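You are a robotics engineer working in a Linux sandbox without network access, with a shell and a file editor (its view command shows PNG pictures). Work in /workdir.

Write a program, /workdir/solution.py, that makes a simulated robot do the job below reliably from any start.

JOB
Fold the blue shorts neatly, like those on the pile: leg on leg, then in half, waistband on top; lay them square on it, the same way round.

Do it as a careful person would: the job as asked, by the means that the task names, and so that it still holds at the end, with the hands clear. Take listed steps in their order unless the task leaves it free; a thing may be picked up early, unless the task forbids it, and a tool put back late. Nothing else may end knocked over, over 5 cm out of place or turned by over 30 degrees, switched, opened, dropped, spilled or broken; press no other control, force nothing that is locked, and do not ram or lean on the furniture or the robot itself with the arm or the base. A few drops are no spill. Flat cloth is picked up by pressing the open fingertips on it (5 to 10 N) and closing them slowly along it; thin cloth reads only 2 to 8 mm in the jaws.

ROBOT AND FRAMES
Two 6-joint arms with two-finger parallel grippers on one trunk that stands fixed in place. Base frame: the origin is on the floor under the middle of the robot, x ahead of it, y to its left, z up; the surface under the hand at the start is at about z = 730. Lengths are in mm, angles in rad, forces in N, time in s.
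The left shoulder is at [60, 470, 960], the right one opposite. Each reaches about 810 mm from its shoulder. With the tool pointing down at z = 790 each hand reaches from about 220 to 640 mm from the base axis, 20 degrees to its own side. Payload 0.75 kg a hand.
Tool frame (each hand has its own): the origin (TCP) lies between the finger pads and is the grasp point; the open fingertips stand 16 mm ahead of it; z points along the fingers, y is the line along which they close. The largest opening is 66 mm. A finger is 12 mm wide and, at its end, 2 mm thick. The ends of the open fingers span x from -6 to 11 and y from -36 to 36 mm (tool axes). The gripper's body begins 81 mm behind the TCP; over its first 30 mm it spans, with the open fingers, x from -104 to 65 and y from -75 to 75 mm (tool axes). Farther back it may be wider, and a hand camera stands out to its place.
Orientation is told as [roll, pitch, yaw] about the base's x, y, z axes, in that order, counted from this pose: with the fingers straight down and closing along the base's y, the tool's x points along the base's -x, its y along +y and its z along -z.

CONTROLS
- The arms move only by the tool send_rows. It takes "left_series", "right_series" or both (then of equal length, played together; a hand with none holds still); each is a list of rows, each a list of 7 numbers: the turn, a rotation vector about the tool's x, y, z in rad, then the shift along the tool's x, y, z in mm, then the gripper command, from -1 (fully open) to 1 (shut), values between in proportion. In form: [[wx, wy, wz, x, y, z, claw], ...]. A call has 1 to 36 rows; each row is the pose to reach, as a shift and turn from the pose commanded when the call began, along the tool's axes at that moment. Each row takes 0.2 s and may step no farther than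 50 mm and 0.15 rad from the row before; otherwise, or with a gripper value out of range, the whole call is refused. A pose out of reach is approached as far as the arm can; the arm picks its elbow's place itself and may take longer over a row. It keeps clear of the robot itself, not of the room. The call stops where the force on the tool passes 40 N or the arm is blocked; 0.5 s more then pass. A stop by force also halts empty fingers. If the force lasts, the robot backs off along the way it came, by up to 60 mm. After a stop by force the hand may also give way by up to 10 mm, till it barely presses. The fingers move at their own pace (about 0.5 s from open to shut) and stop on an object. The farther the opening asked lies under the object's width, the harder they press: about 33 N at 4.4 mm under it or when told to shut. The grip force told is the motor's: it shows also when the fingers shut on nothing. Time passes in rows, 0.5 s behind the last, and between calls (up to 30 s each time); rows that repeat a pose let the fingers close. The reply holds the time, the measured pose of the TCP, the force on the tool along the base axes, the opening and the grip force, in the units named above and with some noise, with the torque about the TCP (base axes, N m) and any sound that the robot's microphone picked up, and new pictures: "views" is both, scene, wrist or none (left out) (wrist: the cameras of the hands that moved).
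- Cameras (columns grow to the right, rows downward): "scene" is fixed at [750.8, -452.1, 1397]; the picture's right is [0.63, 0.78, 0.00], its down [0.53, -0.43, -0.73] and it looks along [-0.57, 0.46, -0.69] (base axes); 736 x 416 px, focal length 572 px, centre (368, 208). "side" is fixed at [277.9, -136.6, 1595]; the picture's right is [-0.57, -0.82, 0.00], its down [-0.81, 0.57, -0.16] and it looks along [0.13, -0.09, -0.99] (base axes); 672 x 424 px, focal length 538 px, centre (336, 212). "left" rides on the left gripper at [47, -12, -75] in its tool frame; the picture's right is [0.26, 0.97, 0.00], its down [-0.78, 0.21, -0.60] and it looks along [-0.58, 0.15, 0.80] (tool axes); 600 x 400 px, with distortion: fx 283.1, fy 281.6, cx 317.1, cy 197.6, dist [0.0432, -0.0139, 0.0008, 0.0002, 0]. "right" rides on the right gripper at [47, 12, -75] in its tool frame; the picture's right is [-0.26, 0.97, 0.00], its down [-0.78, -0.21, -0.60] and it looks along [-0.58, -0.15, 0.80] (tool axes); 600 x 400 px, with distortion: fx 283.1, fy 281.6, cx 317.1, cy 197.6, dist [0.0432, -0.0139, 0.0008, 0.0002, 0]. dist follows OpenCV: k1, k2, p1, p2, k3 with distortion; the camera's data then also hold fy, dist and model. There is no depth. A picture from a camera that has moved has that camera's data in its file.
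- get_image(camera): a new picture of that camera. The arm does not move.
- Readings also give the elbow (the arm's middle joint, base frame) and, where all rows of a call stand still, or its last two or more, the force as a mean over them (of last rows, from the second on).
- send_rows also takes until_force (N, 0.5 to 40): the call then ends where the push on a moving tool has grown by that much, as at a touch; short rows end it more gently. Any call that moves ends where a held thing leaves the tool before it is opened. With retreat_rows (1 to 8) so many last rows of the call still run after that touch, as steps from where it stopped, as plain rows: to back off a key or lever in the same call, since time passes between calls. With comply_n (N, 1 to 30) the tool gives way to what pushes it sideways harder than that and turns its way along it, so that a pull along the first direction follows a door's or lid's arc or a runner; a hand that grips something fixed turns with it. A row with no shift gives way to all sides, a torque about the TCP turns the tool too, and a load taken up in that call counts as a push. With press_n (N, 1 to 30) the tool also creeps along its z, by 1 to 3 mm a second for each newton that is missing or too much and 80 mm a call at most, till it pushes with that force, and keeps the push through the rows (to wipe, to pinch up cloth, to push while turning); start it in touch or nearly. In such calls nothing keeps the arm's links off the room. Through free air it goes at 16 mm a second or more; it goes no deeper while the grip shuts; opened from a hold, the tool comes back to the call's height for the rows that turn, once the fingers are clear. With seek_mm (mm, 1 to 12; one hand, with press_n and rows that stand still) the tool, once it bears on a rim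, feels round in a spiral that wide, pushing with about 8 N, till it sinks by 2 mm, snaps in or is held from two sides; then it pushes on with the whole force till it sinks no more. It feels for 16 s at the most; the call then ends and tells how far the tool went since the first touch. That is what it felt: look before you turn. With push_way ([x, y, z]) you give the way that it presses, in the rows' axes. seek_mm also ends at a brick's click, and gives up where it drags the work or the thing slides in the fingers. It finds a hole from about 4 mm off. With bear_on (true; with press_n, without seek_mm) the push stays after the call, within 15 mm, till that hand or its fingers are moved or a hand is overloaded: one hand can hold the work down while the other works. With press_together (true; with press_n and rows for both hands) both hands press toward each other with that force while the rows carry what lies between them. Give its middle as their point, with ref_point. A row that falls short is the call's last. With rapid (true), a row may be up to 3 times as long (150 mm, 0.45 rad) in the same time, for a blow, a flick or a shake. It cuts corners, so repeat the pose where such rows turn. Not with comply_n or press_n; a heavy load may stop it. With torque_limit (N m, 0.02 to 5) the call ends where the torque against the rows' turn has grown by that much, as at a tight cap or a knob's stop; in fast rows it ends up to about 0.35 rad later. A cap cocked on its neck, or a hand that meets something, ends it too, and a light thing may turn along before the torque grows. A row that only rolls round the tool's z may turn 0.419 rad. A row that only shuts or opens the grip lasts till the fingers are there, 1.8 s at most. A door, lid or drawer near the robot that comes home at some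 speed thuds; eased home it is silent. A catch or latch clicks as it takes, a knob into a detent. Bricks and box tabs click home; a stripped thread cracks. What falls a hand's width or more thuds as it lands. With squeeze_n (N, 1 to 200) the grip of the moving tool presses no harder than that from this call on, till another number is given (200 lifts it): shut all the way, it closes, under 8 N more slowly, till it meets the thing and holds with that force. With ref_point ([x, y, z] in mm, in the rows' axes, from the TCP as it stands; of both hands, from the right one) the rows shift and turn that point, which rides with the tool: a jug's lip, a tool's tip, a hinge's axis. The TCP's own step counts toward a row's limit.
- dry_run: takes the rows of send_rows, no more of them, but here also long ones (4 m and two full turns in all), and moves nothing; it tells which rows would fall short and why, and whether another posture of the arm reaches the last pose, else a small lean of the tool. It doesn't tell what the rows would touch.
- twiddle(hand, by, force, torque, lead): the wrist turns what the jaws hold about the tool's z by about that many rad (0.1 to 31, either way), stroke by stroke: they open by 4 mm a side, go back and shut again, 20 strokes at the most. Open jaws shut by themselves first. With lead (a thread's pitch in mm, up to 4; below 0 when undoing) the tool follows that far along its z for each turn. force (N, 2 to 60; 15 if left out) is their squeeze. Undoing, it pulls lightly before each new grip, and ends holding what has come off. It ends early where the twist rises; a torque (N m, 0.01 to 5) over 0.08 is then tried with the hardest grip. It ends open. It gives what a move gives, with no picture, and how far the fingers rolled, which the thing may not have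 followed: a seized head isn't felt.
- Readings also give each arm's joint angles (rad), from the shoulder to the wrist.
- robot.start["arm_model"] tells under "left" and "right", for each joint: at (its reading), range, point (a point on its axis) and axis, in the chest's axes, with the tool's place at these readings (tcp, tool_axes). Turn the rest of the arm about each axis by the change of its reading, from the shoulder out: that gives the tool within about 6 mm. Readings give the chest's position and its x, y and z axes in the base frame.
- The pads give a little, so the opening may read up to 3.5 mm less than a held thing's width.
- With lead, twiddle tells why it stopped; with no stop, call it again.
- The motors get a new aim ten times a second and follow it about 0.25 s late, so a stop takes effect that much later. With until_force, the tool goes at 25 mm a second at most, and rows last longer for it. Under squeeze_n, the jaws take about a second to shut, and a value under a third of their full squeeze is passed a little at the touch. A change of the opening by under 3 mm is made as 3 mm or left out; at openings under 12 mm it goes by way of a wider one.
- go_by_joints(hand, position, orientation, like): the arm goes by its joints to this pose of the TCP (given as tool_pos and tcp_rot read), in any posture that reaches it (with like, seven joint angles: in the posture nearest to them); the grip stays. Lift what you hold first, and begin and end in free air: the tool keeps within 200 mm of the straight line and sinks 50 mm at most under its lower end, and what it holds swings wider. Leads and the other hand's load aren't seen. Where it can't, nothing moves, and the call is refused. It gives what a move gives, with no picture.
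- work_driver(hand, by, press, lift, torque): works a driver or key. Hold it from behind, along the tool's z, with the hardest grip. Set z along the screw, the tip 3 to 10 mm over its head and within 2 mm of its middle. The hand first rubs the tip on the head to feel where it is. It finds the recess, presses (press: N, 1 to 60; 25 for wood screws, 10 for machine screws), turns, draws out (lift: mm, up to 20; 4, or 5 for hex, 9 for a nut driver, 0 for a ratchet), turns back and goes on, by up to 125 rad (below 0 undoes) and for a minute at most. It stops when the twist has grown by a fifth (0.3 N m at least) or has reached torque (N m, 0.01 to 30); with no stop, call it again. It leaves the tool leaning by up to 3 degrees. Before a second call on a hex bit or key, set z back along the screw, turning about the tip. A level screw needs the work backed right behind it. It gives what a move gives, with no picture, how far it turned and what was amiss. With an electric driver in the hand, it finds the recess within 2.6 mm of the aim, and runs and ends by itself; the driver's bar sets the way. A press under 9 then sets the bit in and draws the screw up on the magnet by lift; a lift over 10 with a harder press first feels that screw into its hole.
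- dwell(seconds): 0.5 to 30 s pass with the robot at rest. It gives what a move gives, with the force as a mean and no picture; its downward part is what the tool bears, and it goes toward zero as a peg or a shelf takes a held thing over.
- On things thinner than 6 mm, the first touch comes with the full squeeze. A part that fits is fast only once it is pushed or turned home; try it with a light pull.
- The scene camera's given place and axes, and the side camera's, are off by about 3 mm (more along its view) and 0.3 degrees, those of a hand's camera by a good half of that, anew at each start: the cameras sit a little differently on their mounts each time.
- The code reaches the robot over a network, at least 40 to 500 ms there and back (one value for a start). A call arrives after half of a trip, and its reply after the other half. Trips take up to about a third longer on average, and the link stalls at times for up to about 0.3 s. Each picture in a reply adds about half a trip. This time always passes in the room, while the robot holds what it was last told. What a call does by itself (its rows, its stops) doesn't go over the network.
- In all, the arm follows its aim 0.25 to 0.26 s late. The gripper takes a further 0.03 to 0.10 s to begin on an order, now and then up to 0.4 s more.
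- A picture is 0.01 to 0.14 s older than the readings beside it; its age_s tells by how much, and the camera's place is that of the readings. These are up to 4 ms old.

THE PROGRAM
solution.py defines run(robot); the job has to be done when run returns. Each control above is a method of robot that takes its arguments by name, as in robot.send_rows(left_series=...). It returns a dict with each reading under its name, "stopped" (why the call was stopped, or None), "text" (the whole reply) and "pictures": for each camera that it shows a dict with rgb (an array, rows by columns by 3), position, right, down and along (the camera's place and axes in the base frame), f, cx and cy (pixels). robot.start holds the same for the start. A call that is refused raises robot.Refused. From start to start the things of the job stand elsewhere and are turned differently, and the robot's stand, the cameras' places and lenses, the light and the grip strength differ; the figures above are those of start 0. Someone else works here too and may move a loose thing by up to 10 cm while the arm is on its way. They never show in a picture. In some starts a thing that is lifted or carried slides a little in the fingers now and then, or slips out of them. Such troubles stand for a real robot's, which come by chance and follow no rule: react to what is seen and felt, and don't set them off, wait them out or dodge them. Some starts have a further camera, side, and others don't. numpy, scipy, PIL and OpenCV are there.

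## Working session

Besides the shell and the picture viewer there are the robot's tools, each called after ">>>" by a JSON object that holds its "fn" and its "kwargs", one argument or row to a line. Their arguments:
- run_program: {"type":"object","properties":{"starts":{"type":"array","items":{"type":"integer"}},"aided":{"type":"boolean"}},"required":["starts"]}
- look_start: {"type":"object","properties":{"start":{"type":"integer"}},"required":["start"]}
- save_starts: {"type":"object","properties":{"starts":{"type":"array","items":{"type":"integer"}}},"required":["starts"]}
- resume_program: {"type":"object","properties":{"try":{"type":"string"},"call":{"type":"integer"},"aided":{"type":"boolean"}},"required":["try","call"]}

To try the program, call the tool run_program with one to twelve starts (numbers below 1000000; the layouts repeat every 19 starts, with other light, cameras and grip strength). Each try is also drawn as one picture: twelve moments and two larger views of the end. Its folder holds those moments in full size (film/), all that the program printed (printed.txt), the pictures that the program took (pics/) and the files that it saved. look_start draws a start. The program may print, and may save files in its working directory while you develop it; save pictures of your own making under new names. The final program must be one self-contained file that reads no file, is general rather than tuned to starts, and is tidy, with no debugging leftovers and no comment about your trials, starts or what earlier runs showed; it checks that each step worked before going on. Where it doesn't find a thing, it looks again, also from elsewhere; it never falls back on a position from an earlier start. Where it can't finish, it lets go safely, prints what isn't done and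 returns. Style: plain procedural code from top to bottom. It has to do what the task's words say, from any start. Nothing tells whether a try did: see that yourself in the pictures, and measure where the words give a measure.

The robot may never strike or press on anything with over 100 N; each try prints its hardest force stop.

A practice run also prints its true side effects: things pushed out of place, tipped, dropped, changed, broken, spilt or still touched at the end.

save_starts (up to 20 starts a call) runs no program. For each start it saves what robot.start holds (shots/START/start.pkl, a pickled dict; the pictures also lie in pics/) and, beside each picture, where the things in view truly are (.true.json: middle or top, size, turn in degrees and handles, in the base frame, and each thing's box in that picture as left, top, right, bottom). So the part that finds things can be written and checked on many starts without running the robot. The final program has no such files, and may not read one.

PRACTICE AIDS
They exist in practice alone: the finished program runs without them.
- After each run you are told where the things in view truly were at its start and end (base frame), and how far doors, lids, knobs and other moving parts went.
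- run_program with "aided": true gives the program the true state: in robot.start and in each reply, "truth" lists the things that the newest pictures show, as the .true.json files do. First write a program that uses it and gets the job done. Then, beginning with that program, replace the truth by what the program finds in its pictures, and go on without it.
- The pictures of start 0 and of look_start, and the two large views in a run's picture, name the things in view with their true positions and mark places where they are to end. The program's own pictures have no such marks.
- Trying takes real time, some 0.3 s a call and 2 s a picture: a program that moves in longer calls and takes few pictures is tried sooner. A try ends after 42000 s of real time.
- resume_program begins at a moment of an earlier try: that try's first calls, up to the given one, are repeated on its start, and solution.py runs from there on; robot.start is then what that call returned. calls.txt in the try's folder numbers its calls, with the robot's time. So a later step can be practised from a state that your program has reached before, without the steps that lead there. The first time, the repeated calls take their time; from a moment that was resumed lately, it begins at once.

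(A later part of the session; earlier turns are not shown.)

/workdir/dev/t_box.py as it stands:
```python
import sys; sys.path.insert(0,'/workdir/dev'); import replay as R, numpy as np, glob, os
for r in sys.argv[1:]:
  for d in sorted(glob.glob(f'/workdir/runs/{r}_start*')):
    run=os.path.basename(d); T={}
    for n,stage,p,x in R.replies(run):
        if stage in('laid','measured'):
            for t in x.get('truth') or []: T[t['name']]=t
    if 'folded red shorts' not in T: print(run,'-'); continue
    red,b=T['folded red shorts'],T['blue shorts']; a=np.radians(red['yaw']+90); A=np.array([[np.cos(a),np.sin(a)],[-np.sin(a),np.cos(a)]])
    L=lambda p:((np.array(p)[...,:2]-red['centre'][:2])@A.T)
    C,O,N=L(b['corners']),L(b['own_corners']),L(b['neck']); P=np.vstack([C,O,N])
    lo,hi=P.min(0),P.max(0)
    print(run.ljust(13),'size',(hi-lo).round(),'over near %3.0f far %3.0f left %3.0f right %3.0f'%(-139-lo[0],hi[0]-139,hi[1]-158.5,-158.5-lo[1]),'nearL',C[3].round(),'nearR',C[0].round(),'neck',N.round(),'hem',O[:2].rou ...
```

```bash
cd /workdir; cat fin/b.py; cat fin/log.py fin/v0.py
```

```text
# ---------------------------------------------------------------- leg on leg

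CORNER = {LEFT: np.array([458.0, 198.0]), RIGHT: np.array([28.0, 315.0])}   # the waist's and the hem's
CORNER_YAW = {LEFT: -np.pi, RIGHT: 0.0}
CORNER_INSET = {LEFT: 4.0, RIGHT: 15.0}     # a corner is let go this far short, since brushing it out carries it on


def turn_spread(robot, shorts, pile, centre):
    """Slides the spread shorts through a quarter turn, which brings both corners of one side within reach."""
    for _ in range(6):
        if shorts[2] < 0.45:
            goal, spots, stretch = placed(CENTRE, (615, min(105, centre + 165)), 0.77), {LEFT: (410, 105), RIGHT: (140, -185)}, 26
        else:
            goal, spots, stretch = placed(CENTRE, (580, -40), 1.62), {LEFT: (140, 255), RIGHT: (112, -120)}, 6
        goal = clear_of(pile, SPREAD, goal, 25)
        if shorts[2] > 1.4 and apart(shorts, goal, SPREAD) < 60 and world(shorts, CORNER[RIGHT])[0] > 242:
            return shorts
        poses = swing(shorts, goal, 9)
        slide(robot, SPREAD, poses[:2] + [clear_of(pile, SPREAD, pose, 12) for pose in poses[2:]], spots, TABLE + 2, stretch)
        shorts = locate(robot, OVER_TURNED, "blue", SPREAD, TABLE + 3, (shorts[2] + 3 * goal[2]) / 4)
    raise Failed("the shorts couldn't be turned")


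def grip_corners(robot, shorts):
    """Pinches the near waist corner and the near hem corner. Tells the shorts' pose and how much cloth each hand has bitten."""
    bite, missing = {}, HANDS
    for opening in (34.0, 40.0, 40.0, 46.0):
        edges = {hand: (CORNER[hand], 1, CORNER_YAW[hand], 1.5) for hand in missing}
        try:
            pinch(robot, SPREAD, shorts, edges, TABLE + 2, opening, beside=9, force=7, pace=OPEN, follow=0)
        except Failed as why:
            print("A pinch was cut short:", why)
            release(robot, HANDS, 40.0)
            shorts, missing = locate(robot, OVER_TURNED, "blue", SPREAD, TABLE + 3, shorts[2]), HANDS
            continue
        bite.update({hand: opening - 9 for hand in missing})
        missing = [hand for hand in missing if not holds(hand, 1)]
        if not missing:
            return shorts, bite
        release(robot, missing, 40.0, {hand: 12 * leftward(shorts) for hand in missing})
    raise Failed("the corners couldn't be pinched")


def lead_corners(robot, pose, span, hem, waist, **options):
    """Leads the held corners, span apart, through stations of (n, height over the table)."""
    ways = {hand: [] for hand in HANDS}
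    for stations in zip(hem, waist):
        half = np.sqrt(span ** 2 - distance(*stations) ** 2) / 2
        for hand, u, (n, up) in zip((RIGHT, LEFT), (243 - half, 243 + half), stations):
            ways[hand].append((at_height(world(pose, (u, n)), TABLE + up), pose[2] + CORNER_YAW[hand]))
    carry(robot, ways, **options)
    if not all(holds(hand, 0.7) for hand in HANDS):
        raise Failed("a corner slipped out")


def lengthened(stations, by):
    """Stations of an arc round the centre seam, moved out from it."""
    return np.array(stations) * (1 + by / np.linalg.norm(stations, axis=1, keepdims=True))


def far_half(views, guess):
    """The pose of the half that lies still, from its outer edges."""
    points = edge_points(views, "blue", TABLE + 3)
    pose = refine(points[local(guess, points)[:, 1] < -150], HALVED, guess, (45, 12))
    return guess if pose is None else pose


def fold_leg_on_leg(robot, shorts):
    """Draws the shorts nearer by the corners of the near half, and lays that half over on the far one."""
    shorts, bite = grip_corners(robot, shorts)
    free = {hand: CORNER[hand][1] - bite[hand] for hand in HANDS}
    span = np.hypot(CORNER[LEFT][0] - CORNER[RIGHT][0], free[LEFT] - free[RIGHT]) + 12
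    pose = placed(CENTRE, (375, world(shorts, CENTRE)[1]), (shorts[2] + np.pi / 2) / 2)
    rise = ([(125, 135), (195, 255), (110, 280)], [(40, 80), (102, 160), (58, 180)])
    fall = ([(10, 282), (-40, 260), (-120, 203), (-200, 128)], [(5, 175), (-26, 156), (-70, 120), (-118, 78)])
    for hem, waist in (rise, fall):
        lead_corners(robot, pose, span, lengthened(hem, free[RIGHT] - 294), lengthened(waist, free[LEFT] - 177), hold=2, views="both")
        views = last_views()
        pose = far_half(views, pose)

    corners = {RIGHT: np.array([0.0, -318.0]), LEFT: np.array([481.0, -198.0])}
    for hand in HANDS:
        offset = offset_seen(views, hand, HALVED, pose, corners[hand], TABLE + 3)
        if offset is not None:
            corners[hand] += offset @ axes(pose[2]).T
    pose = placed(CENTRE, world(pose, ((corners[LEFT][0] + corners[RIGHT][0]) / 2, 0)), pose[2])
    hem, waist = (corners[hand][1] + CORNER_INSET[hand] + bite[hand] / 2 for hand in (RIGHT, LEFT))
    trim(HANDS)
    lead_corners(robot, pose, span, [(hem + 26, 62), (hem + 8, 30)], [(waist + 18, 42), (waist + 6, 25)], hold=1)
    trim(HANDS)
    lead_corners(robot, pose, span, [(hem, 15)], [(waist, 15)], hold=1)
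    release(robot, HANDS, 30.0, {hand: -50 * leftward(pose) for hand in HANDS}, (0, 0, 0, 0, 2))
    return locate(robot, OVER_CROSSWISE, "blue", HALVED, TABLE + 4, pose[2])


def turn_back(robot, halved, pile, centre):
    """Slides the halved shorts back to lie the pile's way round, and to the left."""
    goal = np.array([228.0, min(288, centre + 405), 0.0])
    for _ in range(4):
        poses = glide(halved, goal, (225, -135), 10)
        poses[1:] = [clear_of(pile, HALVED, pose, 12) for pose in poses[1:]]
        slide(robot, HALVED, poses, {LEFT: (390, -75), RIGHT: (95, -165)}, TABLE + 5, 12)
        halved = locate(robot, OVER_HALVED, "blue", HALVED, TABLE + 4, halved[2] / 4)
        if apart(halved, goal, HALVED) < 45:
            return halved
    raise Failed("the halved shorts couldn't be turned back")


# ---------------------------------------------------------------- moving the pile

RED_TOP, BLUE_TOP = ("red", PILE_EDGE), ("blue", PACKET_EDGE)
# For the pile's left side (1) and its right side (-1): the spot where the fingertips meet it, how far that face is
# turned against the top shorts, and how far the hand leans away from it.
FACES = {1: ((136.0, 0.0), -0.04, 0.48), -1: ((126.0, -312.0), -0.11, 0.3)}


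def heading(pile, side):
    """The way that the pile goes when it is pushed on this side."""
    return -side * unit(pile[2] + FACES[side][1] + np.pi / 2)


def way_left(pile, goal, side):
    return (world(goal, MIDDLE) - world(pile, MIDDLE)) @ heading(pile, side)


def steered(pile, goal, side):
    """Poses along the two gentle arcs that bring a pile, pushed on this side, nearest to the goal."""
    step = way_left(pile, goal, side) / 10
    bends = np.linspace(-1, 1, 21) * step / 420
    best_cost, best = np.inf, None
    for first, second in grid(bends, bends).reshape(-1, 2):
        poses = [pile]
        for bend in [first] * 5 + [second] * 5:
            middle = world(poses[-1], MIDDLE) + step * heading(poses[-1] + [0, 0, bend / 2], side)
            poses.append(placed(MIDDLE, middle, poses[-1][2] + bend))
        cost = distance(middle, world(goal, MIDDLE)) + 70 * abs(poses[-1][2] - goal[2]) + 1500 * (first ** 2 + second ** 2)
        if cost < best_cost:
            best_cost, best = cost, poses
    return best


def pusher(pile, side, gap, z):
    """The open right hand at a gap from one side of the pile, leaning away from what lies on top."""
    spot, skew, lean = FACES[side]
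    tip = at_height(world(pile, spot) - gap * heading(pile, side), z)
    tools = [pointing(pile[2] + skew + np.pi / 2, tilt, pile[2] + skew - side * np.pi / 2) for tilt in np.arange(lean, -0.3, -0.02)]
    return tip, first_in_reach(RIGHT, tip, tools, 12), OPEN


def push_along(robot, poses, side):
    """Pushes the pile through the poses, low enough for the fingertips to meet the lowest shorts."""
    try:
        move(robot, {RIGHT: [pusher(poses[0], side, 34, z) for z in (900, TABLE + 13)]}, hold=1)
        settle(robot, [RIGHT], 4)
        move(robot, {RIGHT: [pusher(pose, side, 0, TABLE + 11) for pose in poses]}, 25, hold=1)
    except Failed as why:
        print("Pushing the pile was cut short:", why)
    tip, back = state["plan"][RIGHT][0], -heading(poses[-1], side)
    move(robot, {RIGHT: [(tip + at_height(30 * back, 12),), (tip + at_height(45 * back, 160),)]})


def locate_top(robot, pile, top):
    """The pose of the shorts on top of the pile, given as (colour, level)."""
    return locate(robot, over_pile(pile), top[0], FOLDED, top[1], pile[2])


def push_pile(robot, pile, goal, side, top, seen):
    """Pushes the pile towards a pose, keeping track of it by its top shorts, last seen at seen. Tells where it ends."""
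    under, twist = local(seen, pile[:2]), pile[2] - seen[2]
    for stroke in range(5):
        if way_left(pile, goal, side) < 14 + 2 * stroke:
            break
        poses = steered(pile, goal, side)
        if way_left(pile, goal, side) > 220:
            poses = poses[:7]
        push_along(robot, poses, side)
        seen = locate_top(robot, poses[-1], top)
        pile = np.r_[world(seen, under), seen[2] + twist]
    return pile


def fetch_pile(robot, home, halved):
    """Pushes the pile up beside the halved shorts, where both hands reach over it."""
    goal = np.array([np.clip(home[0] - 15, 234, 255), world(halved, (10, -350))[1], halved[2] + 0.05])
    pile = push_pile(robot, home, goal, -1, RED_TOP, home)
    if apart(pile, goal, FOLDED[:2]) > 60 or pile[0] < 205:
        raise Failed("the pile couldn't be brought near")
    return pile


def return_pile(robot, pile, home, top):
    """Pushes the pile back to where it stood."""
    go_to(robot, {LEFT: ASIDE[LEFT]})
    seen = locate_top(robot, pile, top)
    pile = push_pile(robot, seen if top is RED_TOP else pile, home, 1, top, seen)
    if distance(world(pile, MIDDLE), world(home, MIDDLE)) > 45 or abs(pile[2] - home[2]) > 0.45:
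        raise Failed("the pile isn't quite back in its place")


# ---------------------------------------------------------------- in half, onto the pile

FOLD_EDGES = {LEFT: (np.array([227.5, 0.0]), 1, 0.0, 4), RIGHT: (np.array([231.0, -282.0]), -1, 0.0, 4)}
FOLD_GRIPS = ((46.0, 9), (54.0, 10), (60.0, 11))    # opening, and how far beside the edge the outer finger lands
FOLD_HOLD = {LEFT: 2.8, RIGHT: 5.0}     # the least cloth in the jaws; at the open edge it takes this much to have both legs
FOLD_MIDDLE = -144.0                    # n of the point midway between the hands
FOLD_TAUT = 9.0                         # the hands are drawn apart by this much
FLAP_END = {LEFT: 288.0, RIGHT: 283.0}  # where the waist would end on the pile if the pinch took up no cloth
CLEARANCE = 28.0                        # of the hanging shorts over the pile
# Stations of the hands: how far from their last place, and how high over the pile. The waist lands beyond the pile and is
# drawn up onto it, which smooths it; the hands still bear most of the weight then, or the pile would be drawn along.
DRAPE = ((254, 252), (243, 175), (150, 150), (85, 115), (48, 92), (18, 48), (0, 16))


def lift_fold_line(robot, halved):
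    """Pinches both ends of the line of the second fold, and lifts them. Tells the shorts' pose and the spots that are held."""
    for opening, beside in FOLD_GRIPS:
        try:
            pinch(robot, HALVED, halved, FOLD_EDGES, TABLE + 5, opening, beside, force=9, pace=8, follow=0.45)
            spots = {hand: local(halved, where(hand)[0][:2]) for hand in HANDS}
            places = {hand: world(halved, spots[hand]) for hand in HANDS}
            for up in (55, 140):
                carry(robot, {hand: [(at_height(places[hand], TABLE + up), halved[2])] for hand in HANDS}, hold=2,
                      views="both" if up > 100 else None)
                if not all(holds(hand, FOLD_HOLD[hand]) for hand in HANDS):
                    break
            else:
                return halved, spots
            carry(robot, {hand: [(at_height(places[hand], TABLE + 12), halved[2])] for hand in HANDS})
        except Failed as why:
            print("A pinch was cut short:", why)
        release(robot, HANDS, 50.0, {LEFT: 45 * leftward(halved), RIGHT: -35 * leftward(halved)}, (4, 6, 8, 8, 10))
        halved = locate(robot, OVER_HALVED, "blue", HALVED, TABLE + 4, halved[2])
    raise Failed("the halved shorts couldn't be lifted")


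def lay_on_pile(robot, halved, pile):
    """Carries the shorts over the pile, hanging from their fold line, and lays them on it from the far side. Tells the pile's pose."""
    halved, spots = lift_fold_line(robot, halved)
    views = last_views()
    if mismatch(views, "red", FOLDED, pile, PILE_EDGE) > 0.15:
        moved = find(views, "red", FOLDED, PILE_EDGE, pile[2])
        pile = pile if moved is None else moved
    half = (spots[LEFT][1] - spots[RIGHT][1] + FOLD_TAUT) / 2
    last = {hand: np.array([FLAP_END[hand] - LENGTH + spots[hand][0], FOLD_MIDDLE + side * half]) for hand, side in zip(HANDS, (1, -1))}
    clear = LENGTH - min(spot[0] for spot in spots.values()) + CLEARANCE

    def lead(stations, hold):
        carry(robot, {hand: [(at_height(world(pile, last[hand] + [ahead, 0]), PILE_TOP + up), pile[2]) for ahead, up in stations]
                      for hand in HANDS}, hold=hold)
        if not all(holds(hand, 1.5) for hand in HANDS):
            raise Failed("the shorts slipped out")

    carry(robot, {hand: [(at_height(world(halved, spots[hand]), PILE_TOP + clear), halved[2])] for hand in HANDS})
    lead([(DRAPE[0][0] - 35, clear), DRAPE[0]], 2)
    for stations in (DRAPE[1:2], DRAPE[2:-1], DRAPE[-1:], DRAPE[-1:]):
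        trim(HANDS)
        lead(stations, 1)
    release(robot, HANDS, 56.0, {LEFT: 50 * leftward(pile), RIGHT: -50 * leftward(pile)}, (0, 0, 2, 4, 6))
    return pile


# ---------------------------------------------------------------- square on the pile

def pile_beneath(views, pile):
    """The pile's pose, from as much of its red edges as shows under the blue shorts."""
    points = edge_points(views, "red", PILE_EDGE)
    return pile + np.r_[shift_onto(points[np.abs(outside(FOLDED, local(pile, points))) < 45], FOLDED, pile, 5), 0]


def overhangs(views, pile):
    """How far the blue shorts stand out over the pile on each side that is seen."""
    u, n = local(pile, edge_points(views, "blue", PACKET_EDGE)).T
    sides = {"near": (-u, np.abs(n + 145) < 120), "far": (u - 280, np.abs(n + 100) < 85),
             "left": (n - 2, np.abs(u - 140) < 130), "right": (-313 - n, np.abs(u - 165) < 55)}
    seen = {name: out[along & (np.abs(out) < 45)] for name, (out, along) in sides.items()}
    return {name: np.percentile(out, 88) for name, out in seen.items() if len(out) > 20}


def measure(robot, pile):
    """Looks at the shorts on the pile. Tells the pile's pose and the overhangs."""
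    views = []
    for posts in (round_pile(pile), HIGH_ROUND):
        views += look(robot, *posts)
        pile = pile_beneath(views, pile)
        out = overhangs(views, pile)
        if len(out) == 4:
            return pile, out
    raise Failed("the folded shorts aren't seen to lie on the pile")


def spread_to_width(robot, pile):
    """Strokes the waist part to the left and the hems to the right while the shorts are narrower than the pile."""
    pile, out = measure(robot, pile)
    for _ in range(2):
        if out["left"] + out["right"] > -13:
            break
        left, right = 10 + np.clip(-out["left"], 0, 16), 22 + np.clip(-out["right"], -10, 24)    # the arms give by the first part
        poses = [pile + np.r_[share * (left - right) / 2 * leftward(pile), 0] for share in (0, 1 / 3, 2 / 3, 1, 1)]
        slide(robot, FOLDED, poses, {LEFT: (205, -52), RIGHT: (156, -284 - out["right"])}, PILE_TOP + 10, left + right, 20.0)
        pile, out = measure(robot, pile)
    return pile, out


def check_square(out):
    errors = {**{f"{name} edge": value for name, value in out.items()},
              "length": out["near"] + out["far"], "width": out["left"] + out["right"]}
    worst = max(errors, key=lambda name: abs(errors[name]))
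    if abs(errors[worst]) > 25:
        raise Failed(f"their {worst} is {abs(errors[worst]):.0f} mm off the pile's")


# ---------------------------------------------------------------- the job

def let_go(robot):
    """Lowers what the hands still hold, opens them and takes them up and aside."""
    try:
        holding = [hand for hand in HANDS if holds(hand, 0.7) and state["plan"][hand][0][2] > PILE_TOP + 45]
        if holding:
            plans = {hand: state["plan"][hand] for hand in holding}
            tips = {hand: at_height(tip, PILE_TOP + 40) for hand, (tip, _, _) in plans.items()}
            move(robot, {hand: [(tips[hand], within_reach(hand, tips[hand], plans[hand][1]))] for hand in holding}, 30)
        low = [hand for hand in HANDS if state["plan"][hand][0][2] < 900]
        if low:
            release(robot, low, 50.0)
        go_to(robot, ASIDE)
    except Failed as why:
        print("The hands couldn't be taken aside:", why)


def run(robot):
    start = robot.start
    state.update(reply=start, model=start["arm_model"], cameras=list(start["pictures"]), aim={}, trim={})
    state["plan"] = {hand: (None, None, OPEN) for hand in HANDS}
    state["error"] = {camera: np.zeros(len(ARM_DOUBT if camera in HANDS else MOUNT_DOUBT)) for camera in state["cameras"]}
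    for hand in HANDS:
        take_bearings(hand)

    home, top = None, RED_TOP
    try:
        shorts, pile = survey(robot)
        centre = world(shorts, CENTRE)[1]
        shorts = turn_spread(robot, shorts, pile, centre)
        halved = fold_leg_on_leg(robot, shorts)
        halved = turn_back(robot, halved, pile, centre)
        home = pile = locate_top(robot, pile, top)
        pile = fetch_pile(robot, home, halved)
        pile, top = lay_on_pile(robot, halved, pile), BLUE_TOP
        pile, out = spread_to_width(robot, pile)
        check_square(out)
    except Failed as why:
        print("The shorts don't lie neatly folded on the pile:", why)
        let_go(robot)

    if home is not None:
        try:
            return_pile(robot, pile, home, top)
        except Failed as why:
            print("The pile isn't put back:", why)
            let_go(robot)


# ======== dev wrapper ========
import time, pickle, sys, functools
DBG = {"n": 0, "t0": time.time(), "last": None}
np.set_printoptions(suppress=True, precision=1, linewidth=200)
def P(*a):
    with open("log.txt", "a") as f: print(*a, file=f)
def deg(p): return None if p is None else np.round(np.asarray(p) * [1, 1, 57.3], 1)
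def truth():
    r = DBG.get("truth") or []
    t = [t for t in r if t["name"] == "blue shorts"]
    return np.array(t[0]["own_corners"])[:, :2] if t else np.full((4, 2), np.nan)
class Spy:
    def __init__(s, robot): s.r, s.start, s.Refused = robot, robot.start, robot.Refused
    def __getattr__(s, name):
        def call(**k):
            r = getattr(s.r, name)(**k); DBG["n"] += 1
            if r.get("truth"): DBG["truth"] = r["truth"]
            if r.get("pictures"):
                d = {a: b for a, b in r.items() if a != "pictures"}; d["pictures"] = {c: {a: b for a, b in p.items() if a != "rgb"} for c, p in r["pictures"].items()}
                with open("replies.pkl", "ab") as f: pickle.dump((DBG["n"], DBG.get("stage"), d), f)
            if name == "send_rows":
                old, state["reply"] = state["reply"], r; note([h for h in HANDS if h + "_series" in k])
            return r
        return call
def note(hands):
    r = state["reply"]; names = []; f = sys._getframe(3)
    while f and f.f_code.co_name != "run": names.append(f.f_code.co_name); f = f.f_back
    s = f"[{DBG['n']}] {'<'.join(n for n in names if n not in ('move', 'carry', 'wrapped', 'go_to'))[:30]} t={r['t']:.1f} real={time.time()-DBG['t0']:.0f}" + (f" STOP={r['stopped']}" if r["stopped"] else "")
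    for h in hands:
        p, R = where(h); c = state["plan"][h]
        s += f" | {h[0]} {p.round().astype(int)} d={(p-c[0]).round().astype(int)} tilt={np.degrees(np.arccos(min(-R[2,2],1))):.0f} roll={np.degrees(R[2,1]):.1f} Fz={r[h+'_force'][2]} w={r[h+'_grip_width']}/{r[h+'_gripper_force']:.0f}"
    for t in (r.get("truth") or []):
        if t.get("name") == "blue shorts": k = f"{np.array(t['own_corners']).astype(int).tolist()} neck {np.array(t['neck']).astype(int)} top {t['top_z']}"
        elif "folded" in t.get("name", ""): k = f"{t['centre']} {t['yaw'] + 90}"
        else: continue
        if k != DBG.get(t["name"]): s += "\n      T " + t["name"][:11] + " " + k
        DBG[t["name"]] = k
    ex = " | ".join(l for l in r["text"].split("\n") if not l.startswith(("left_", "right_", "chest", "t:")) and "joints allow" not in l and not (l.startswith("stops so far") and not r["stopped"]))
    if ex: s += "\n      TEXT " + ex[:400]
    P(s)
def keep(name, **k):
    P("KEEP", name, "after call", DBG["n"]); DBG["stage"] = name
    pickle.dump(({a: b for a, b in state.items() if a != "reply"}, k, DBG["n"], state["reply"]["t"], {a: b for a, b in state["reply"].items() if a != "pictures"}), open(name + ".pkl", "wb"))
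def spy_on(name, after):
    f = globals()[name]
    def wrapped(*a, **k):
        r = f(*a, **k); after(r, *a); return r
    globals()[name] = wrapped
def seen(tag, pose): P("SEEN", tag, deg(pose), "corners", local(pose, truth()).round().tolist())
spy_on("calibrate", lambda r, *a: P("calibrate", deg(r[1]), round(r[2], 2)))
spy_on("survey", lambda r, *a: (P("survey", deg(r[0]), "pile", world(r[1], MIDDLE), deg(r[1])), keep("surveyed", shorts=r[0], pile=r[1])))
spy_on("mismatch", lambda r, *a: P("mismatch", a[1], round(r, 3), sys._getframe(2).f_code.co_name))
spy_on("locate", lambda r, *a: P("PILE", a[2], world(r, MIDDLE), deg(r)[2]) if a[3] is FOLDED else seen("locate " + a[2], r))
spy_on("offset_seen", lambda r, *a: P("offset", a[1], r))
spy_on("far_half", lambda r, *a: seen("far half", r))
spy_on("turn_spread", lambda r, *a: keep("turned", shorts=r))
spy_on("fold_leg_on_leg", lambda r, *a: (seen("HALVED", r), keep("halved", halved=r)))
spy_on("turn_back", lambda r, *a: (seen("BACK", r), keep("back", halved=r)))
spy_on("push_pile", lambda r, *a: P("PUSHED from", deg(a[1]), "goal", deg(a[2]), "got", deg(r)))
spy_on("push_along", lambda r, *a: P("STROKE side", a[2], "from", world(a[1][0], MIDDLE), deg(a[1][0])[2], "to", world(a[1][-1], MIDDLE), deg(a[1][-1])[2]))
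spy_on("fetch_pile", lambda r, *a: keep("fetched", pile=r, halved=a[2], home=a[1]))
spy_on("lift_fold_line", lambda r, *a: (P("TIPS", r[1], [state["reply"][h + "_grip_width"] for h in HANDS]), keep("held", halved=r[0], spots=r[1])))
spy_on("lay_on_pile", lambda r, *a: keep("laid", pile=r))
spy_on("overhangs", lambda r, *a: (P("OVER", [(n, round(v)) for n, v in r.items()]), seen("PACKET", a[1]), P("NECK", local(a[1], [t["neck"][:2] for t in DBG.get("truth", []) if t["name"] == "blue shorts"] or [(0, 0)]).round()), keep("measured", pile=a[1])))
spy_on("pile_beneath", lambda r, *a: P("BENEATH", r - a[1]))
spy_on("steered", lambda r, *a: P("STEER from", world(a[0], MIDDLE), deg(a[0])[2], "home", world(a[1], MIDDLE), deg(a[1])[2], "plan", world(r[6], MIDDLE), deg(r[6])[2], world(r[-1], MIDDLE), deg(r[-1])[2]))
_print = print
def print(*a, **k):
    if not k: P("PRINT", *a)
    _print(*a, **k)
KEY = {KEYS}
plain_run = run
def run(robot):
    k = KEY.get(tuple(round(v) for v in robot.start["left_tool_pos"]), -1)
    v = VARIANTS.get(k, {}); P("VARIANT", k, v); globals().update(v)
    plain_run(Spy(robot))
VARIANTS = {}
```

```bash
cd /workdir; sed -n 315,398p fin/a.py; python dev/t_box.py 035
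```

```text
    doubts = [ARM_DOUBT if camera in HANDS else MOUNT_DOUBT for camera in cameras]
    cuts = np.cumsum([len(doubt) for doubt in doubts])

    def unpack(x):
        *parts, shift = np.split(x, cuts)
        return {camera: part * doubt for camera, part, doubt in zip(cameras, parts, doubts)}, pose + shift * [5, 5, 0.02]

    def misfits(x, chosen):
        errors, shorts = unpack(x)
        found = [on_plane(view, lines, TABLE + 3, errors[view["camera"]]) for view, lines in zip(views, chosen)]
        return [(outside(SPREAD, local(shorts, places)), span) for places, span in found]

    def residuals(x, chosen, weight):
        return np.concatenate([weight * gap / (span + 0.5) for gap, span in misfits(x, chosen)] + [x[:-3]])

    x = np.zeros(cuts[-1] + 3)
    every = [view["lines"]["blue"][::1 + len(view["lines"]["blue"]) // 100] for view in views]
    for gate, weight in ((70, 0.1), (12, 0.3)):
        chosen = [lines[(np.abs(gap) < gate) & (span < 3.5)] for lines, (gap, span) in zip(every, misfits(x, every))]
        x = least_squares(residuals, x, loss="soft_l1", max_nfev=25, args=(chosen, weight)).x
    return *unpack(x), np.median(np.abs(np.concatenate([gap for gap, _ in misfits(x, every)])))


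# ---------------------------------------------------------------- reach

def pointing(yaw, tilt=0.0, toward=0.0):
    """The tool whose fingers close across the direction yaw, tilted from straight down towards a direction."""
    return turn(tilt * at_height(unit(toward - np.pi / 2), 0)) @ turn([0, 0, yaw]) @ FINGERS_DOWN


def bearing(hand, place):
    return np.arctan2(place[1] - SHOULDER[hand][1], place[0] - SHOULDER[hand][0])


def spare_reach(hand, tip, tool):
    """By how much the wrist stays inside the space that shoulder and elbow can bring it to."""
    wrist = tip - 216 * tool[:, 2] - SHOULDER[hand]
    out, up = np.hypot(wrist[0], wrist[1]), wrist[2]
    if np.arctan2(up, out) > 0.152:
        return 604 - np.hypot(out, up)
    return 300 - np.hypot(max(out - 302.4, 0), up - 46.3)


def first_in_reach(hand, tip, tools, margin):
    return tools[np.argmax([min(spare_reach(hand, tip, tool), margin) for tool in tools])]


def leaning(hand, tip, yaw, level=False):
    """The most upright tool that reaches the point and clears the robot; with level, both fingertips stay at one height."""
    toward, tilts = bearing(hand, tip), np.arange(0, 0.86 if level else 1.45, 0.01)
    by_the_trunk = tip[0] < 255 and tip[2] < 880 and spare_reach(hand, tip, FINGERS_DOWN) > 40
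    if by_the_trunk and not (level and abs(np.sin(yaw)) > 0.8):
        toward, tilts = np.pi, [min((255 - tip[0]) / 105, 0.6)]
    towards = [toward]
    if level:
        square = yaw if np.cos(toward - yaw) > 0 else yaw + np.pi
        towards = square + np.array([0, 0.15, 0.3, 0.5]) * np.arcsin(np.sin(toward - square))
    for way in towards:
        tool = first_in_reach(hand, tip, [pointing(yaw, tilt, way) for tilt in tilts], 26 if level else 16)
        if spare_reach(hand, tip, tool) >= 22:
            break
    return tool


def within_reach(hand, tip, tool):
    """The tool, leant away from the shoulder as far as the reach needs."""
    axis = at_height(unit(bearing(hand, tip) - np.pi / 2), 0)
    return first_in_reach(hand, tip, [turn(tilt * axis) @ tool for tilt in np.arange(0, 0.6, 0.01)], 16)


# ---------------------------------------------------------------- moving

def take_bearings(hand):
    """Starts the hand's plan afresh from where it stands."""
    (tip, tool), (true_tip, true_tool) = reading(hand, state["reply"]), where(hand)
    state["aim"][hand] = (tip, tool)
    state["plan"][hand] = (true_tip, true_tool, state["plan"][hand][2])
    state["trim"][hand] = (tip - true_tip, tool @ true_tool.T)


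def play(robot, paths, views=None, **options):
    """Runs rows of (fingertip place, tool, opening) for each hand."""
    count = max(len(path) for path in paths.values())
    paths = {hand: path + path[-1:] * (count - len(path)) for hand, path in paths.items()}
035_start190 -
035_start191  size [287. 310.] over near  -1 far  11 left -12 right   5 nearL [-124.  147.] nearR [-138. -123.] neck [150. 139.] hem [[39.0, -164.0], [64.0, -157.0]] waist [[139.0, -51.0], [139.0, -50.0]] top 790.0 mid [-10.  13.]
035_start192  size [290. 305.] over near   8 far   4 left  -6 right  -6 nearL [-123.  153.] nearR [-147. -108.] neck [143. 142.] hem [[39.0, -152.0], [73.0, -151.0]] waist [[130.0, -52.0], [129.0, -45.0]] top 796.0 mid [-11.  19.]
035_start195  size [267. 322.] over near -18 far   7 left  -4 right  10 nearL [140. 154.] nearR [-111.  147.] neck [140. 154.] hem [[47.0, -168.0], [78.0, -155.0]] waist [[140.0, -42.0], [146.0, -33.0]] top 796.0 mid [-2. 16.]
035_start197  size [279. 311.] over near  -3 far   4 left -13 right   6 nearL [-120.  146.] nearR [-136. -115.] neck [141. 139.] hem [[50.0, -154.0], [63.0, -165.0]] waist [[138.0, -51.0], [136.0, -42.0]] top 793.0 mid [-9. 14.]
035_start199  size [268. 305.] over near -11 far   1 left  -5 right  -7 nearL [140. 154.] nearR [-127.  149.] neck [140. 150.] hem [[41.0, -151.0], [59.0, -140.0]] waist [[136.0, -31.0], [132.0, -43.0]] top 793.0 mid [-18.  22.]
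035_start200  size [269. 311.] over near  -7 far  -3 left   2 right  -9 nearL [136. 161.] nearR [-132.  156.] neck [136. 161.] hem [[40.0, -150.0], [84.0, -129.0]] waist [[135.0, -29.0], [136.0, -31.0]] top 794.0 mid [-15.  26.]
035_start201  size [278. 311.] over near  -8 far   8 left  -4 right  -2 nearL [147. 137.] nearR [-114.  154.] neck [147. 137.] hem [[61.0, -157.0], [82.0, -153.0]] waist [[144.0, -55.0], [135.0, -46.0]] top 792.0 mid [-3. 15.]
035_start202  size [281. 300.] over near  -3 far   6 left  -1 right -16 nearL [141. 157.] nearR [-136.  145.] neck [141. 155.] hem [[48.0, -143.0], [84.0, -124.0]] waist [[140.0, -41.0], [145.0, -25.0]] top 792.0 mid [-10.  24.]
035_start203 -
035_start206  size [299. 350.] over near  -3 far  24 left  60 right -27 nearL [-124.  162.] nearR [-136.  -97.] neck [132. 173.] hem [[52.0, -131.0], [25.0, 219.0]] waist [[163.0, 79.0], [135.0, -21.0]] top 808.0 mid [16. 86.]
035_start207  size [283. 289.] over near  -6 far  11 left -12 right -16 nearL [-133.  146.] nearR [-126. -119.] neck [149. 147.] hem [[39.0, -142.0], [69.0, -128.0]] waist [[130.0, -50.0], [141.0, -36.0]] top 792.0 mid [-13.  27.]
```

```bash
cd /workdir; cat runs/035_start203/log.txt | cut -c1-330 | sed -n '/KEEP back/,$p'
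```

```text
KEEP back after call 44
[45] shoot<look<locate<locate_top t=96.9 real=1767 | r [ 294 -664 1081] d=[4 3 1] tilt=4 roll=-0.4 Fz=-4.2 w=66.0/0
mismatch red 0.0 locate
PILE red [ 394.8 -620.6] -8.7
STEER from [ 394.8 -620.6] -8.7 home [ 408.  -229.5] 5.3 plan [ 412.5 -393.7] 8.9 [ 408.3 -241.3] 6.9
[48] push_along<push_pile<fetch_pil t=101.2 real=1783 | r [ 356 -810  749] d=[ 6 -6  6] tilt=16 roll=-2.7 Fz=2.5 w=66.0/0
[49] settle<push_along<push_pile<fe t=102.8 real=1788 | r [ 351 -805  744] d=[ 1 -2  1] tilt=17 roll=-0.2 Fz=2.6 w=66.0/0
[50] push_along<push_pile<fetch_pil t=106.4 real=1807 | r [ 419 -549  735] d=[-5 -1 -6] tilt=19 roll=2.3 Fz=-5.4 w=66.0/0
      T folded red  [414.0, -400.0, 754.0] 9.0
      T folded grey [408.0, -403.0, 738.0] 6.0
[51] push_along<push_pile<fetch_pil t=108.0 real=1813 | r [ 420 -584  889] d=[ -6   8 -12] tilt=20 roll=2.0 Fz=-3.5 w=66.0/0
STROKE side -1 from [ 394.8 -620.6] -8.7 to [ 412.5 -393.7] 8.9
[52] shoot<look<locate<locate_top<p t=111.4 real=1825 | r [ 280 -424 1073] d=[-10  10  -7] tilt=3 roll=2.2 Fz=-4.3 w=66.0/0
mismatch red 0.0 locate
PILE red [ 410.  -394.3] 9.1
STEER from [ 410.  -394.3] 9.1 home [ 408.  -229.5] 5.3 plan [ 407.4 -295.5] 6.6 [ 407.6 -229.6] 5.7
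[55] push_along<push_pile<fetch_pil t=116.0 real=1842 | r [ 423 -580  748] d=[0 2 5] tilt=18 roll=0.8 Fz=2.5 w=66.0/0
[56] push_along<push_pile<fetch_pil t=119.2 real=1857 | r [ 404 -386  736] d=[-6 -2 -5] tilt=18 roll=3.4 Fz=-6.4 w=66.0/0
      T folded red  [412.0, -235.0, 754.0] 5.0
      T folded grey [405.0, -241.0, 738.0] 3.0
[57] push_along<push_pile<fetch_pil t=120.8 real=1864 | r [ 401 -422  893] d=[-9  6 -8] tilt=19 roll=3.1 Fz=-4.7 w=66.0/0
STROKE side -1 from [ 410.  -394.3] 9.1 to [ 407.6 -229.6] 5.7
[58] shoot<look<locate<locate_top<p t=124.2 real=1874 | r [ 278 -266 1076] d=[-12   3  -4] tilt=4 roll=1.7 Fz=-4.7 w=66.0/0
mismatch red 0.0 locate
PILE red [ 406.5 -229.8] 6.1
PUSHED from [ 281.5 -442.8   -8.7] goal [255.  -84.5   5.3] got [251.5 -86.9   6.1]
KEEP fetched after call 60
[61] hover<pinch<lift_fold_line<lay t=128.2 real=1891 | l [451 259 762] d=[-5 -2  4] tilt=6 roll=-6.0 Fz=2.0 w=46.0/0 | r [462   3 753] d=[-8 -4 -5] tilt=25 roll=7.0 Fz=1.8 w=45.0/0
offset left [ -7.2 -12.2]
offset right [-7.8  5.2]
[62] settle<pinch<lift_fold_line<la t=129.9 real=1895 | l [455 249 759] d=[-1  1  1] tilt=5 roll=-5.3 Fz=1.6 w=46.0/0 | r [466  12 752] d=[-4  0 -6] tilt=28 roll=4.7 Fz=2.9 w=45.0/0
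[63] settle<pinch<lift_fold_line<la t=131.5 real=1900 | r [471  11 757] d=[ 1 -1 -1] tilt=28 roll=5.1 Fz=2.2 w=45.0/0
[64] touch<pinch<lift_fold_line<lay t=133.3 real=1965 | l [457 248 733] d=[ 1  0 -6] tilt=5 roll=-5.2 Fz=11.0 w=46.2/1 | r [475  16 734] d=[6 4 3] tilt=29 roll=5.7 Fz=8.3 w=45.0/0
      T blue shorts [[245, -45, 751], [247, -56, 733], [707, 83, 734], [716, 86, 750]] neck [705 275 739] top 757.0
[65] shut<pinch<lift_fold_line<lay_ t=134.9 real=2065 | l [466 228 734] d=[ 8  0 -5] tilt=6 roll=-5.6 Fz=11.5 w=3.5/34 | r [485  36 734] d=[16  2  4] tilt=30 roll=6.3 Fz=9.7 w=4.2/33
      T blue shorts [[259, -43, 751], [261, -54, 733], [707, 83, 734], [716, 87, 749]] neck [705 276 738] top 764.0
[66] lift_fold_line<lay_on_pile t=136.6 real=2138 | l [459 232 766] d=[ -6   4 -19] tilt=2 roll=1.0 Fz=-3.7 w=3.5/33 | r [488  38 770] d=[  3   2 -15] tilt=19 roll=13.5 Fz=-2.1 w=4.0/33
      T blue shorts [[277, -52, 745], [275, -58, 732], [707, 87, 735], [715, 91, 751]] neck [700 280 739] top 802.0
[67] lift_fold_line<lay_on_pile t=137.6 real=2168 | l [467 228 744] d=[1 0 2] tilt=0 roll=0.0 Fz=2.3 w=3.5/32 | r [494  41 751] d=[10  5  9] tilt=22 roll=16.0 Fz=1.6 w=4.0/33
      T blue shorts [[280, -52, 748], [276, -57, 732], [707, 87, 734], [716, 91, 749]] neck [700 280 737] top 781.0
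[68] release<lift_fold_line<lay_on_ t=139.8 real=2220 | l [459 273 807] d=[ -4  -1 -20] tilt=3 roll=0.8 Fz=-4.0 w=50.2/0 | r [490   0 802] d=[  4   0 -25] tilt=20 roll=14.6 Fz=-3.1 w=49.8/0
      T blue shorts [[272, -50, 750], [268, -57, 732], [707, 87, 734], [716, 92, 750]] neck [705 279 736] top 763.0
[69] shoot<look<locate<lift_fold_li t=142.2 real=2227 | l [ 379  357 1010] d=[ -1 -13 -10] tilt=5 roll=0.8 Fz=-0.3 w=66.0/0 | r [ 389  -70 1004] d=[  9  10 -16] tilt=10 roll=-0.7 Fz=-4.5 w=65.8/0
mismatch blue 0.013 locate
SEEN locate blue [226.6 259.9   3.9] corners [[24.0, -312.0], [19.0, -319.0], [467.0, -206.0], [477.0, -201.0]]
[72] hover<pinch<lift_fold_line<lay t=145.7 real=2239 | l [454 258 756] d=[-1 -1 -2] tilt=4 roll=-4.1 Fz=2.3 w=53.8/0 | r [480   9 762] d=[ 5 -3  4] tilt=32 roll=4.3 Fz=2.7 w=55.8/0
offset left [  2.7 -10.4]
offset right [11.4 15.2]
[73] settle<pinch<lift_fold_line<la t=147.5 real=2244 | l [458 248 761] d=[3 0 3] tilt=5 roll=-4.6 Fz=2.4 w=53.8/0 | r [477  26 758] d=[3 0 0] tilt=32 roll=4.0 Fz=2.3 w=55.8/0
[74] settle<pinch<lift_fold_line<la t=149.1 real=2250 | l [457 248 759] d=[2 0 1] tilt=4 roll=-4.2 Fz=1.9 w=53.8/0 | r [474  26 757] d=[ 0  1 -1] tilt=32 roll=4.4 Fz=2.9 w=55.8/0
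[75] touch<pinch<lift_fold_line<lay t=150.8 real=2289 | l [458 247 733] d=[ 3 -1 -7] tilt=4 roll=-4.2 Fz=8.4 w=53.5/0 | r [479  31 734] d=[4 6 5] tilt=33 roll=5.0 Fz=7.8 w=53.2/0
      T blue shorts [[272, -49, 751], [268, -57, 732], [707, 87, 735], [716, 92, 750]] neck [705 279 736] top 763.0
[76] shut<pinch<lift_fold_line<lay_ t=152.7 real=2362 | l [467 225 734] d=[10  1 -5] tilt=5 roll=-4.8 Fz=11.7 w=3.5/32 | r [486  52 735] d=[13  3  5] tilt=33 roll=5.8 Fz=11.8 w=7.8/19
      T blue shorts [[285, -46, 751], [282, -53, 733], [709, 88, 734], [719, 93, 749]] neck [710 279 736] top 773.0
      TEXT right hand out of reach, approached as far as the arm can: row 6 (row 6: joint 2 at its end (1 is at the shoulder); short by 2.0 mm and 0.0 rad)
PRINT A pinch was cut short: a move ended early (out of reach)
[77] release<lift_fold_line<lay_on_ t=155.0 real=2466 | l [452 268 793] d=[-12  -2 -26] tilt=4 roll=-3.6 Fz=-3.3 w=49.8/0 | r [479  13 779] d=[ -9  -4 -41] tilt=31 roll=3.3 Fz=-2.6 w=50.0/0
      T blue shorts [[273, -48, 751], [268, -54, 733], [712, 89, 734], [721, 95, 750]] neck [711 280 736] top 758.0
[78] shoot<look<locate<lift_fold_li t=157.4 real=2474 | l [ 374  357 1003] d=[ -6 -13 -17] tilt=3 roll=0.5 Fz=-2.2 w=65.8/0 | r [379 -70 996] d=[ -1  10 -24] tilt=8 roll=-0.7 Fz=-4.6 w=64.0/0
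mismatch blue 0.014 locate
SEEN locate blue [237.5 262.5   5.1] corners [[8.0, -312.0], [3.0, -318.0], [457.0, -215.0], [467.0, -209.0]]
[81] hover<pinch<lift_fold_line<lay t=161.1 real=2506 | l [454 260 753] d=[-11  -3  -5] tilt=3 roll=-3.0 Fz=2.2 w=59.8/0 | r [486  13 739] d=[ -5  -8 -19] tilt=47 roll=2.7 Fz=3.3 w=61.0/0
      T blue shorts [[272, -47, 751], [268, -54, 733], [712, 89, 734], [721, 95, 750]] neck [711 280 736] top 758.0
offset left [ -5.6 -15. ]
offset right [20.3 -8.8]
[82] settle<pinch<lift_fold_line<la t=163.2 real=2549 | l [471 250 757] d=[ 4  0 -1] tilt=4 roll=-4.0 Fz=2.9 w=59.8/0 | r [490  11 754] d=[-2  0 -4] tilt=48 roll=3.9 Fz=3.5 w=61.0/0
      T blue shorts [[272, -49, 750], [268, -54, 733], [712, 89, 734], [721, 94, 748]] neck [711 280 736] top 758.0
[83] settle<pinch<lift_fold_line<la t=164.8 real=2554 | l [470 250 758] d=[3 1 0] tilt=4 roll=-3.9 Fz=2.1 w=59.8/0
[84] settle<pinch<lift_fold_line<la t=166.4 real=2559 | l [469 249 758] d=[2 0 0] tilt=4 roll=-4.0 Fz=2.4 w=59.8/0
[85] touch<pinch<lift_fold_line<lay t=168.2 real=2611 | l [469 249 733] d=[ 2  0 -7] tilt=4 roll=-4.0 Fz=14.7 w=60.0/1 | r [494  17 737] d=[ 3  6 12] tilt=50 roll=3.9 Fz=5.4 w=58.5/0
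      T blue shorts [[272, -48, 750], [268, -54, 733], [712, 89, 734], [721, 94, 749]] neck [711 280 736] top 757.0
[86] shut<pinch<lift_fold_line<lay_ t=170.0 real=2685 | l [475 226 734] d=[ 6  4 -6] tilt=4 roll=-4.2 Fz=12.3 w=7.2/22 | r [496  40 737] d=[ 7  3 13] tilt=49 roll=4.9 Fz=14.2 w=4.5/33
      T blue shorts [[279, -46, 751], [274, -54, 733], [712, 89, 734], [721, 95, 749]] neck [709 282 736] top 764.0
[87] lift_fold_line<lay_on_pile t=172.0 real=2758 | l [467 232 761] d=[ -8   6 -24] tilt=3 roll=1.5 Fz=-4.4 w=6.8/21 | r [495  52 791] d=[-1 11  6] tilt=23 roll=15.5 Fz=0.5 w=4.0/33
      T blue shorts [[326, -51, 741], [303, -56, 732], [712, 89, 735], [721, 96, 750]] neck [706 284 737] top 824.0
[88] lift_fold_line<lay_on_pile t=173.0 real=2788 | l [476 228 742] d=[1 1 0] tilt=0 roll=-0.0 Fz=2.0 w=6.8/21 | r [498  50 758] d=[ 2 10 16] tilt=26 roll=17.2 Fz=0.8 w=4.0/33
      T blue shorts [[323, -52, 742], [298, -56, 732], [712, 89, 734], [722, 96, 749]] neck [706 283 736] top 789.0
[89] release<lift_fold_line<lay_on_ t=175.2 real=2847 | l [465 273 805] d=[ -6   1 -22] tilt=2 roll=1.2 Fz=-3.9 w=50.0/0 | r [495   8 808] d=[ -4   3 -19] tilt=23 roll=15.8 Fz=-3.5 w=50.0/0
      T blue shorts [[297, -55, 746], [273, -57, 733], [711, 90, 735], [720, 99, 751]] neck [714 281 735] top 764.0
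[90] shoot<look<locate<lift_fold_li t=177.7 real=2857 | l [ 382  363 1010] d=[  2  -7 -10] tilt=5 roll=0.7 Fz=1.3 w=66.0/0 | r [ 384  -66 1010] d=[  4  14 -10] tilt=9 roll=-1.0 Fz=-4.0 w=66.0/0
mismatch blue 0.014 locate
SEEN locate blue [234.6 257.5   6.7] corners [[26.0, -318.0], [2.0, -317.0], [454.0, -222.0], [464.0, -214.0]]
PRINT The shorts don't lie neatly folded on the pile: the halved shorts couldn't be lifted
[93] let_go t=180.2 real=2866 | l [ 342  325 1030] d=[  2  -5 -10] tilt=2 roll=-0.5 Fz=-3.8 w=66.0/0 | r [ 344 -308 1055] d=[ 4 22 15] tilt=2 roll=-0.9 Fz=2.7 w=66.0/0
[94] return_pile t=181.0 real=2868 | l [ 341  325 1031] d=[ 1 -5 -9] tilt=2 roll=-0.5 Fz=-2.7 w=66.0/0
[95] shoot<look<locate<locate_top<r t=182.8 real=2873 | r [ 291 -253 1095] d=[ 1 17 15] tilt=1 roll=-0.7 Fz=-5.7 w=66.0/0
mismatch red 0.0 locate
PILE red [ 406.3 -229.5] 6.1
STEER from [ 406.3 -229.5] 6.1 home [ 394.8 -620.6] -8.7 plan [ 408.7 -463. ] -0.8 [ 391.7 -617.8] -7.2
[98] push_along<push_pile<return_pi t=187.5 real=2889 | r [381 -30 754] d=[-3  8 11] tilt=16 roll=-1.4 Fz=2.0 w=66.0/0
[99] settle<push_along<push_pile<re t=189.1 real=2906 | r [384 -36 745] d=[-1  2  2] tilt=15 roll=-0.1 Fz=1.0 w=66.0/0
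      T blue shorts [[298, -56, 747], [273, -57, 733], [711, 90, 735], [720, 99, 751]] neck [714 281 735] top 764.0
[100] push_along<push_pile<return_pi t=192.7 real=2941 | r [ 405 -298  742] d=[-3  7  1] tilt=27 roll=-1.3 Fz=1.9 w=66.0/0
      T blue shorts [[294, -56, 742], [273, -57, 732], [711, 90, 735], [720, 98, 750]] neck [714 281 735] top 764.0
      T folded grey [408.0, -470.0, 738.0] -2.0
      T folded red  [417.0, -468.0, 754.0] 0.0
[101] push_along<push_pile<return_pi t=194.3 real=2947 | r [ 411 -257  893] d=[ 1  3 -8] tilt=29 roll=-0.1 Fz=-4.3 w=66.0/0
      T folded red  [416.0, -469.0, 754.0] 1.0
STROKE side 1 from [ 406.3 -229.5] 6.1 to [ 408.7 -463. ] -0.8
[102] shoot<look<locate<locate_top<p t=197.7 real=2956 | r [ 306 -492 1086] d=[16 11  6] tilt=2 roll=0.8 Fz=-4.6 w=66.0/0
mismatch red 0.0 locate
PILE red [ 412.  -462.3] 1.3
STEER from [ 412.  -462.3] 1.3 home [ 394.8 -620.6] -8.7 plan [ 404.9 -557.1] -5.0 [ 395.  -619.7] -8.5
[105] push_along<push_pile<return_pi t=202.4 real=2969 | r [ 409 -264  752] d=[3 6 9] tilt=27 roll=-2.1 Fz=2.6 w=66.0/0
[106] settle<push_along<push_pile<re t=204.0 real=2974 | r [ 404 -267  746] d=[-2  2  3] tilt=27 roll=0.0 Fz=1.9 w=66.0/0
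[107] push_along<push_pile<return_pi t=207.2 real=2990 | r [ 409 -462  735] d=[-7  1 -6] tilt=28 roll=0.2 Fz=-4.1 w=66.0/0
      T folded grey [394.0, -633.0, 738.0] -11.0
      T folded red  [399.0, -641.0, 754.0] -8.0
[108] push_along<push_pile<return_pi t=208.8 real=2997 | r [ 419 -419  886] d=[ -5  -1 -15] tilt=28 roll=1.0 Fz=-3.1 w=66.0/0
STROKE side 1 from [ 412.  -462.3] 1.3 to [ 395.  -619.7] -8.5
[109] shoot<look<locate<locate_top<p t=212.0 real=3008 | r [ 302 -657 1080] d=[12  3  0] tilt=2 roll=0.6 Fz=-4.8 w=66.0/0
mismatch red 0.0 locate
PILE red [ 398.1 -637. ] -8.0
PUSHED from [251.2 -86.7   6.1] goal [ 281.5 -442.8   -8.7] got [ 282.6 -460.6   -8. ]
```

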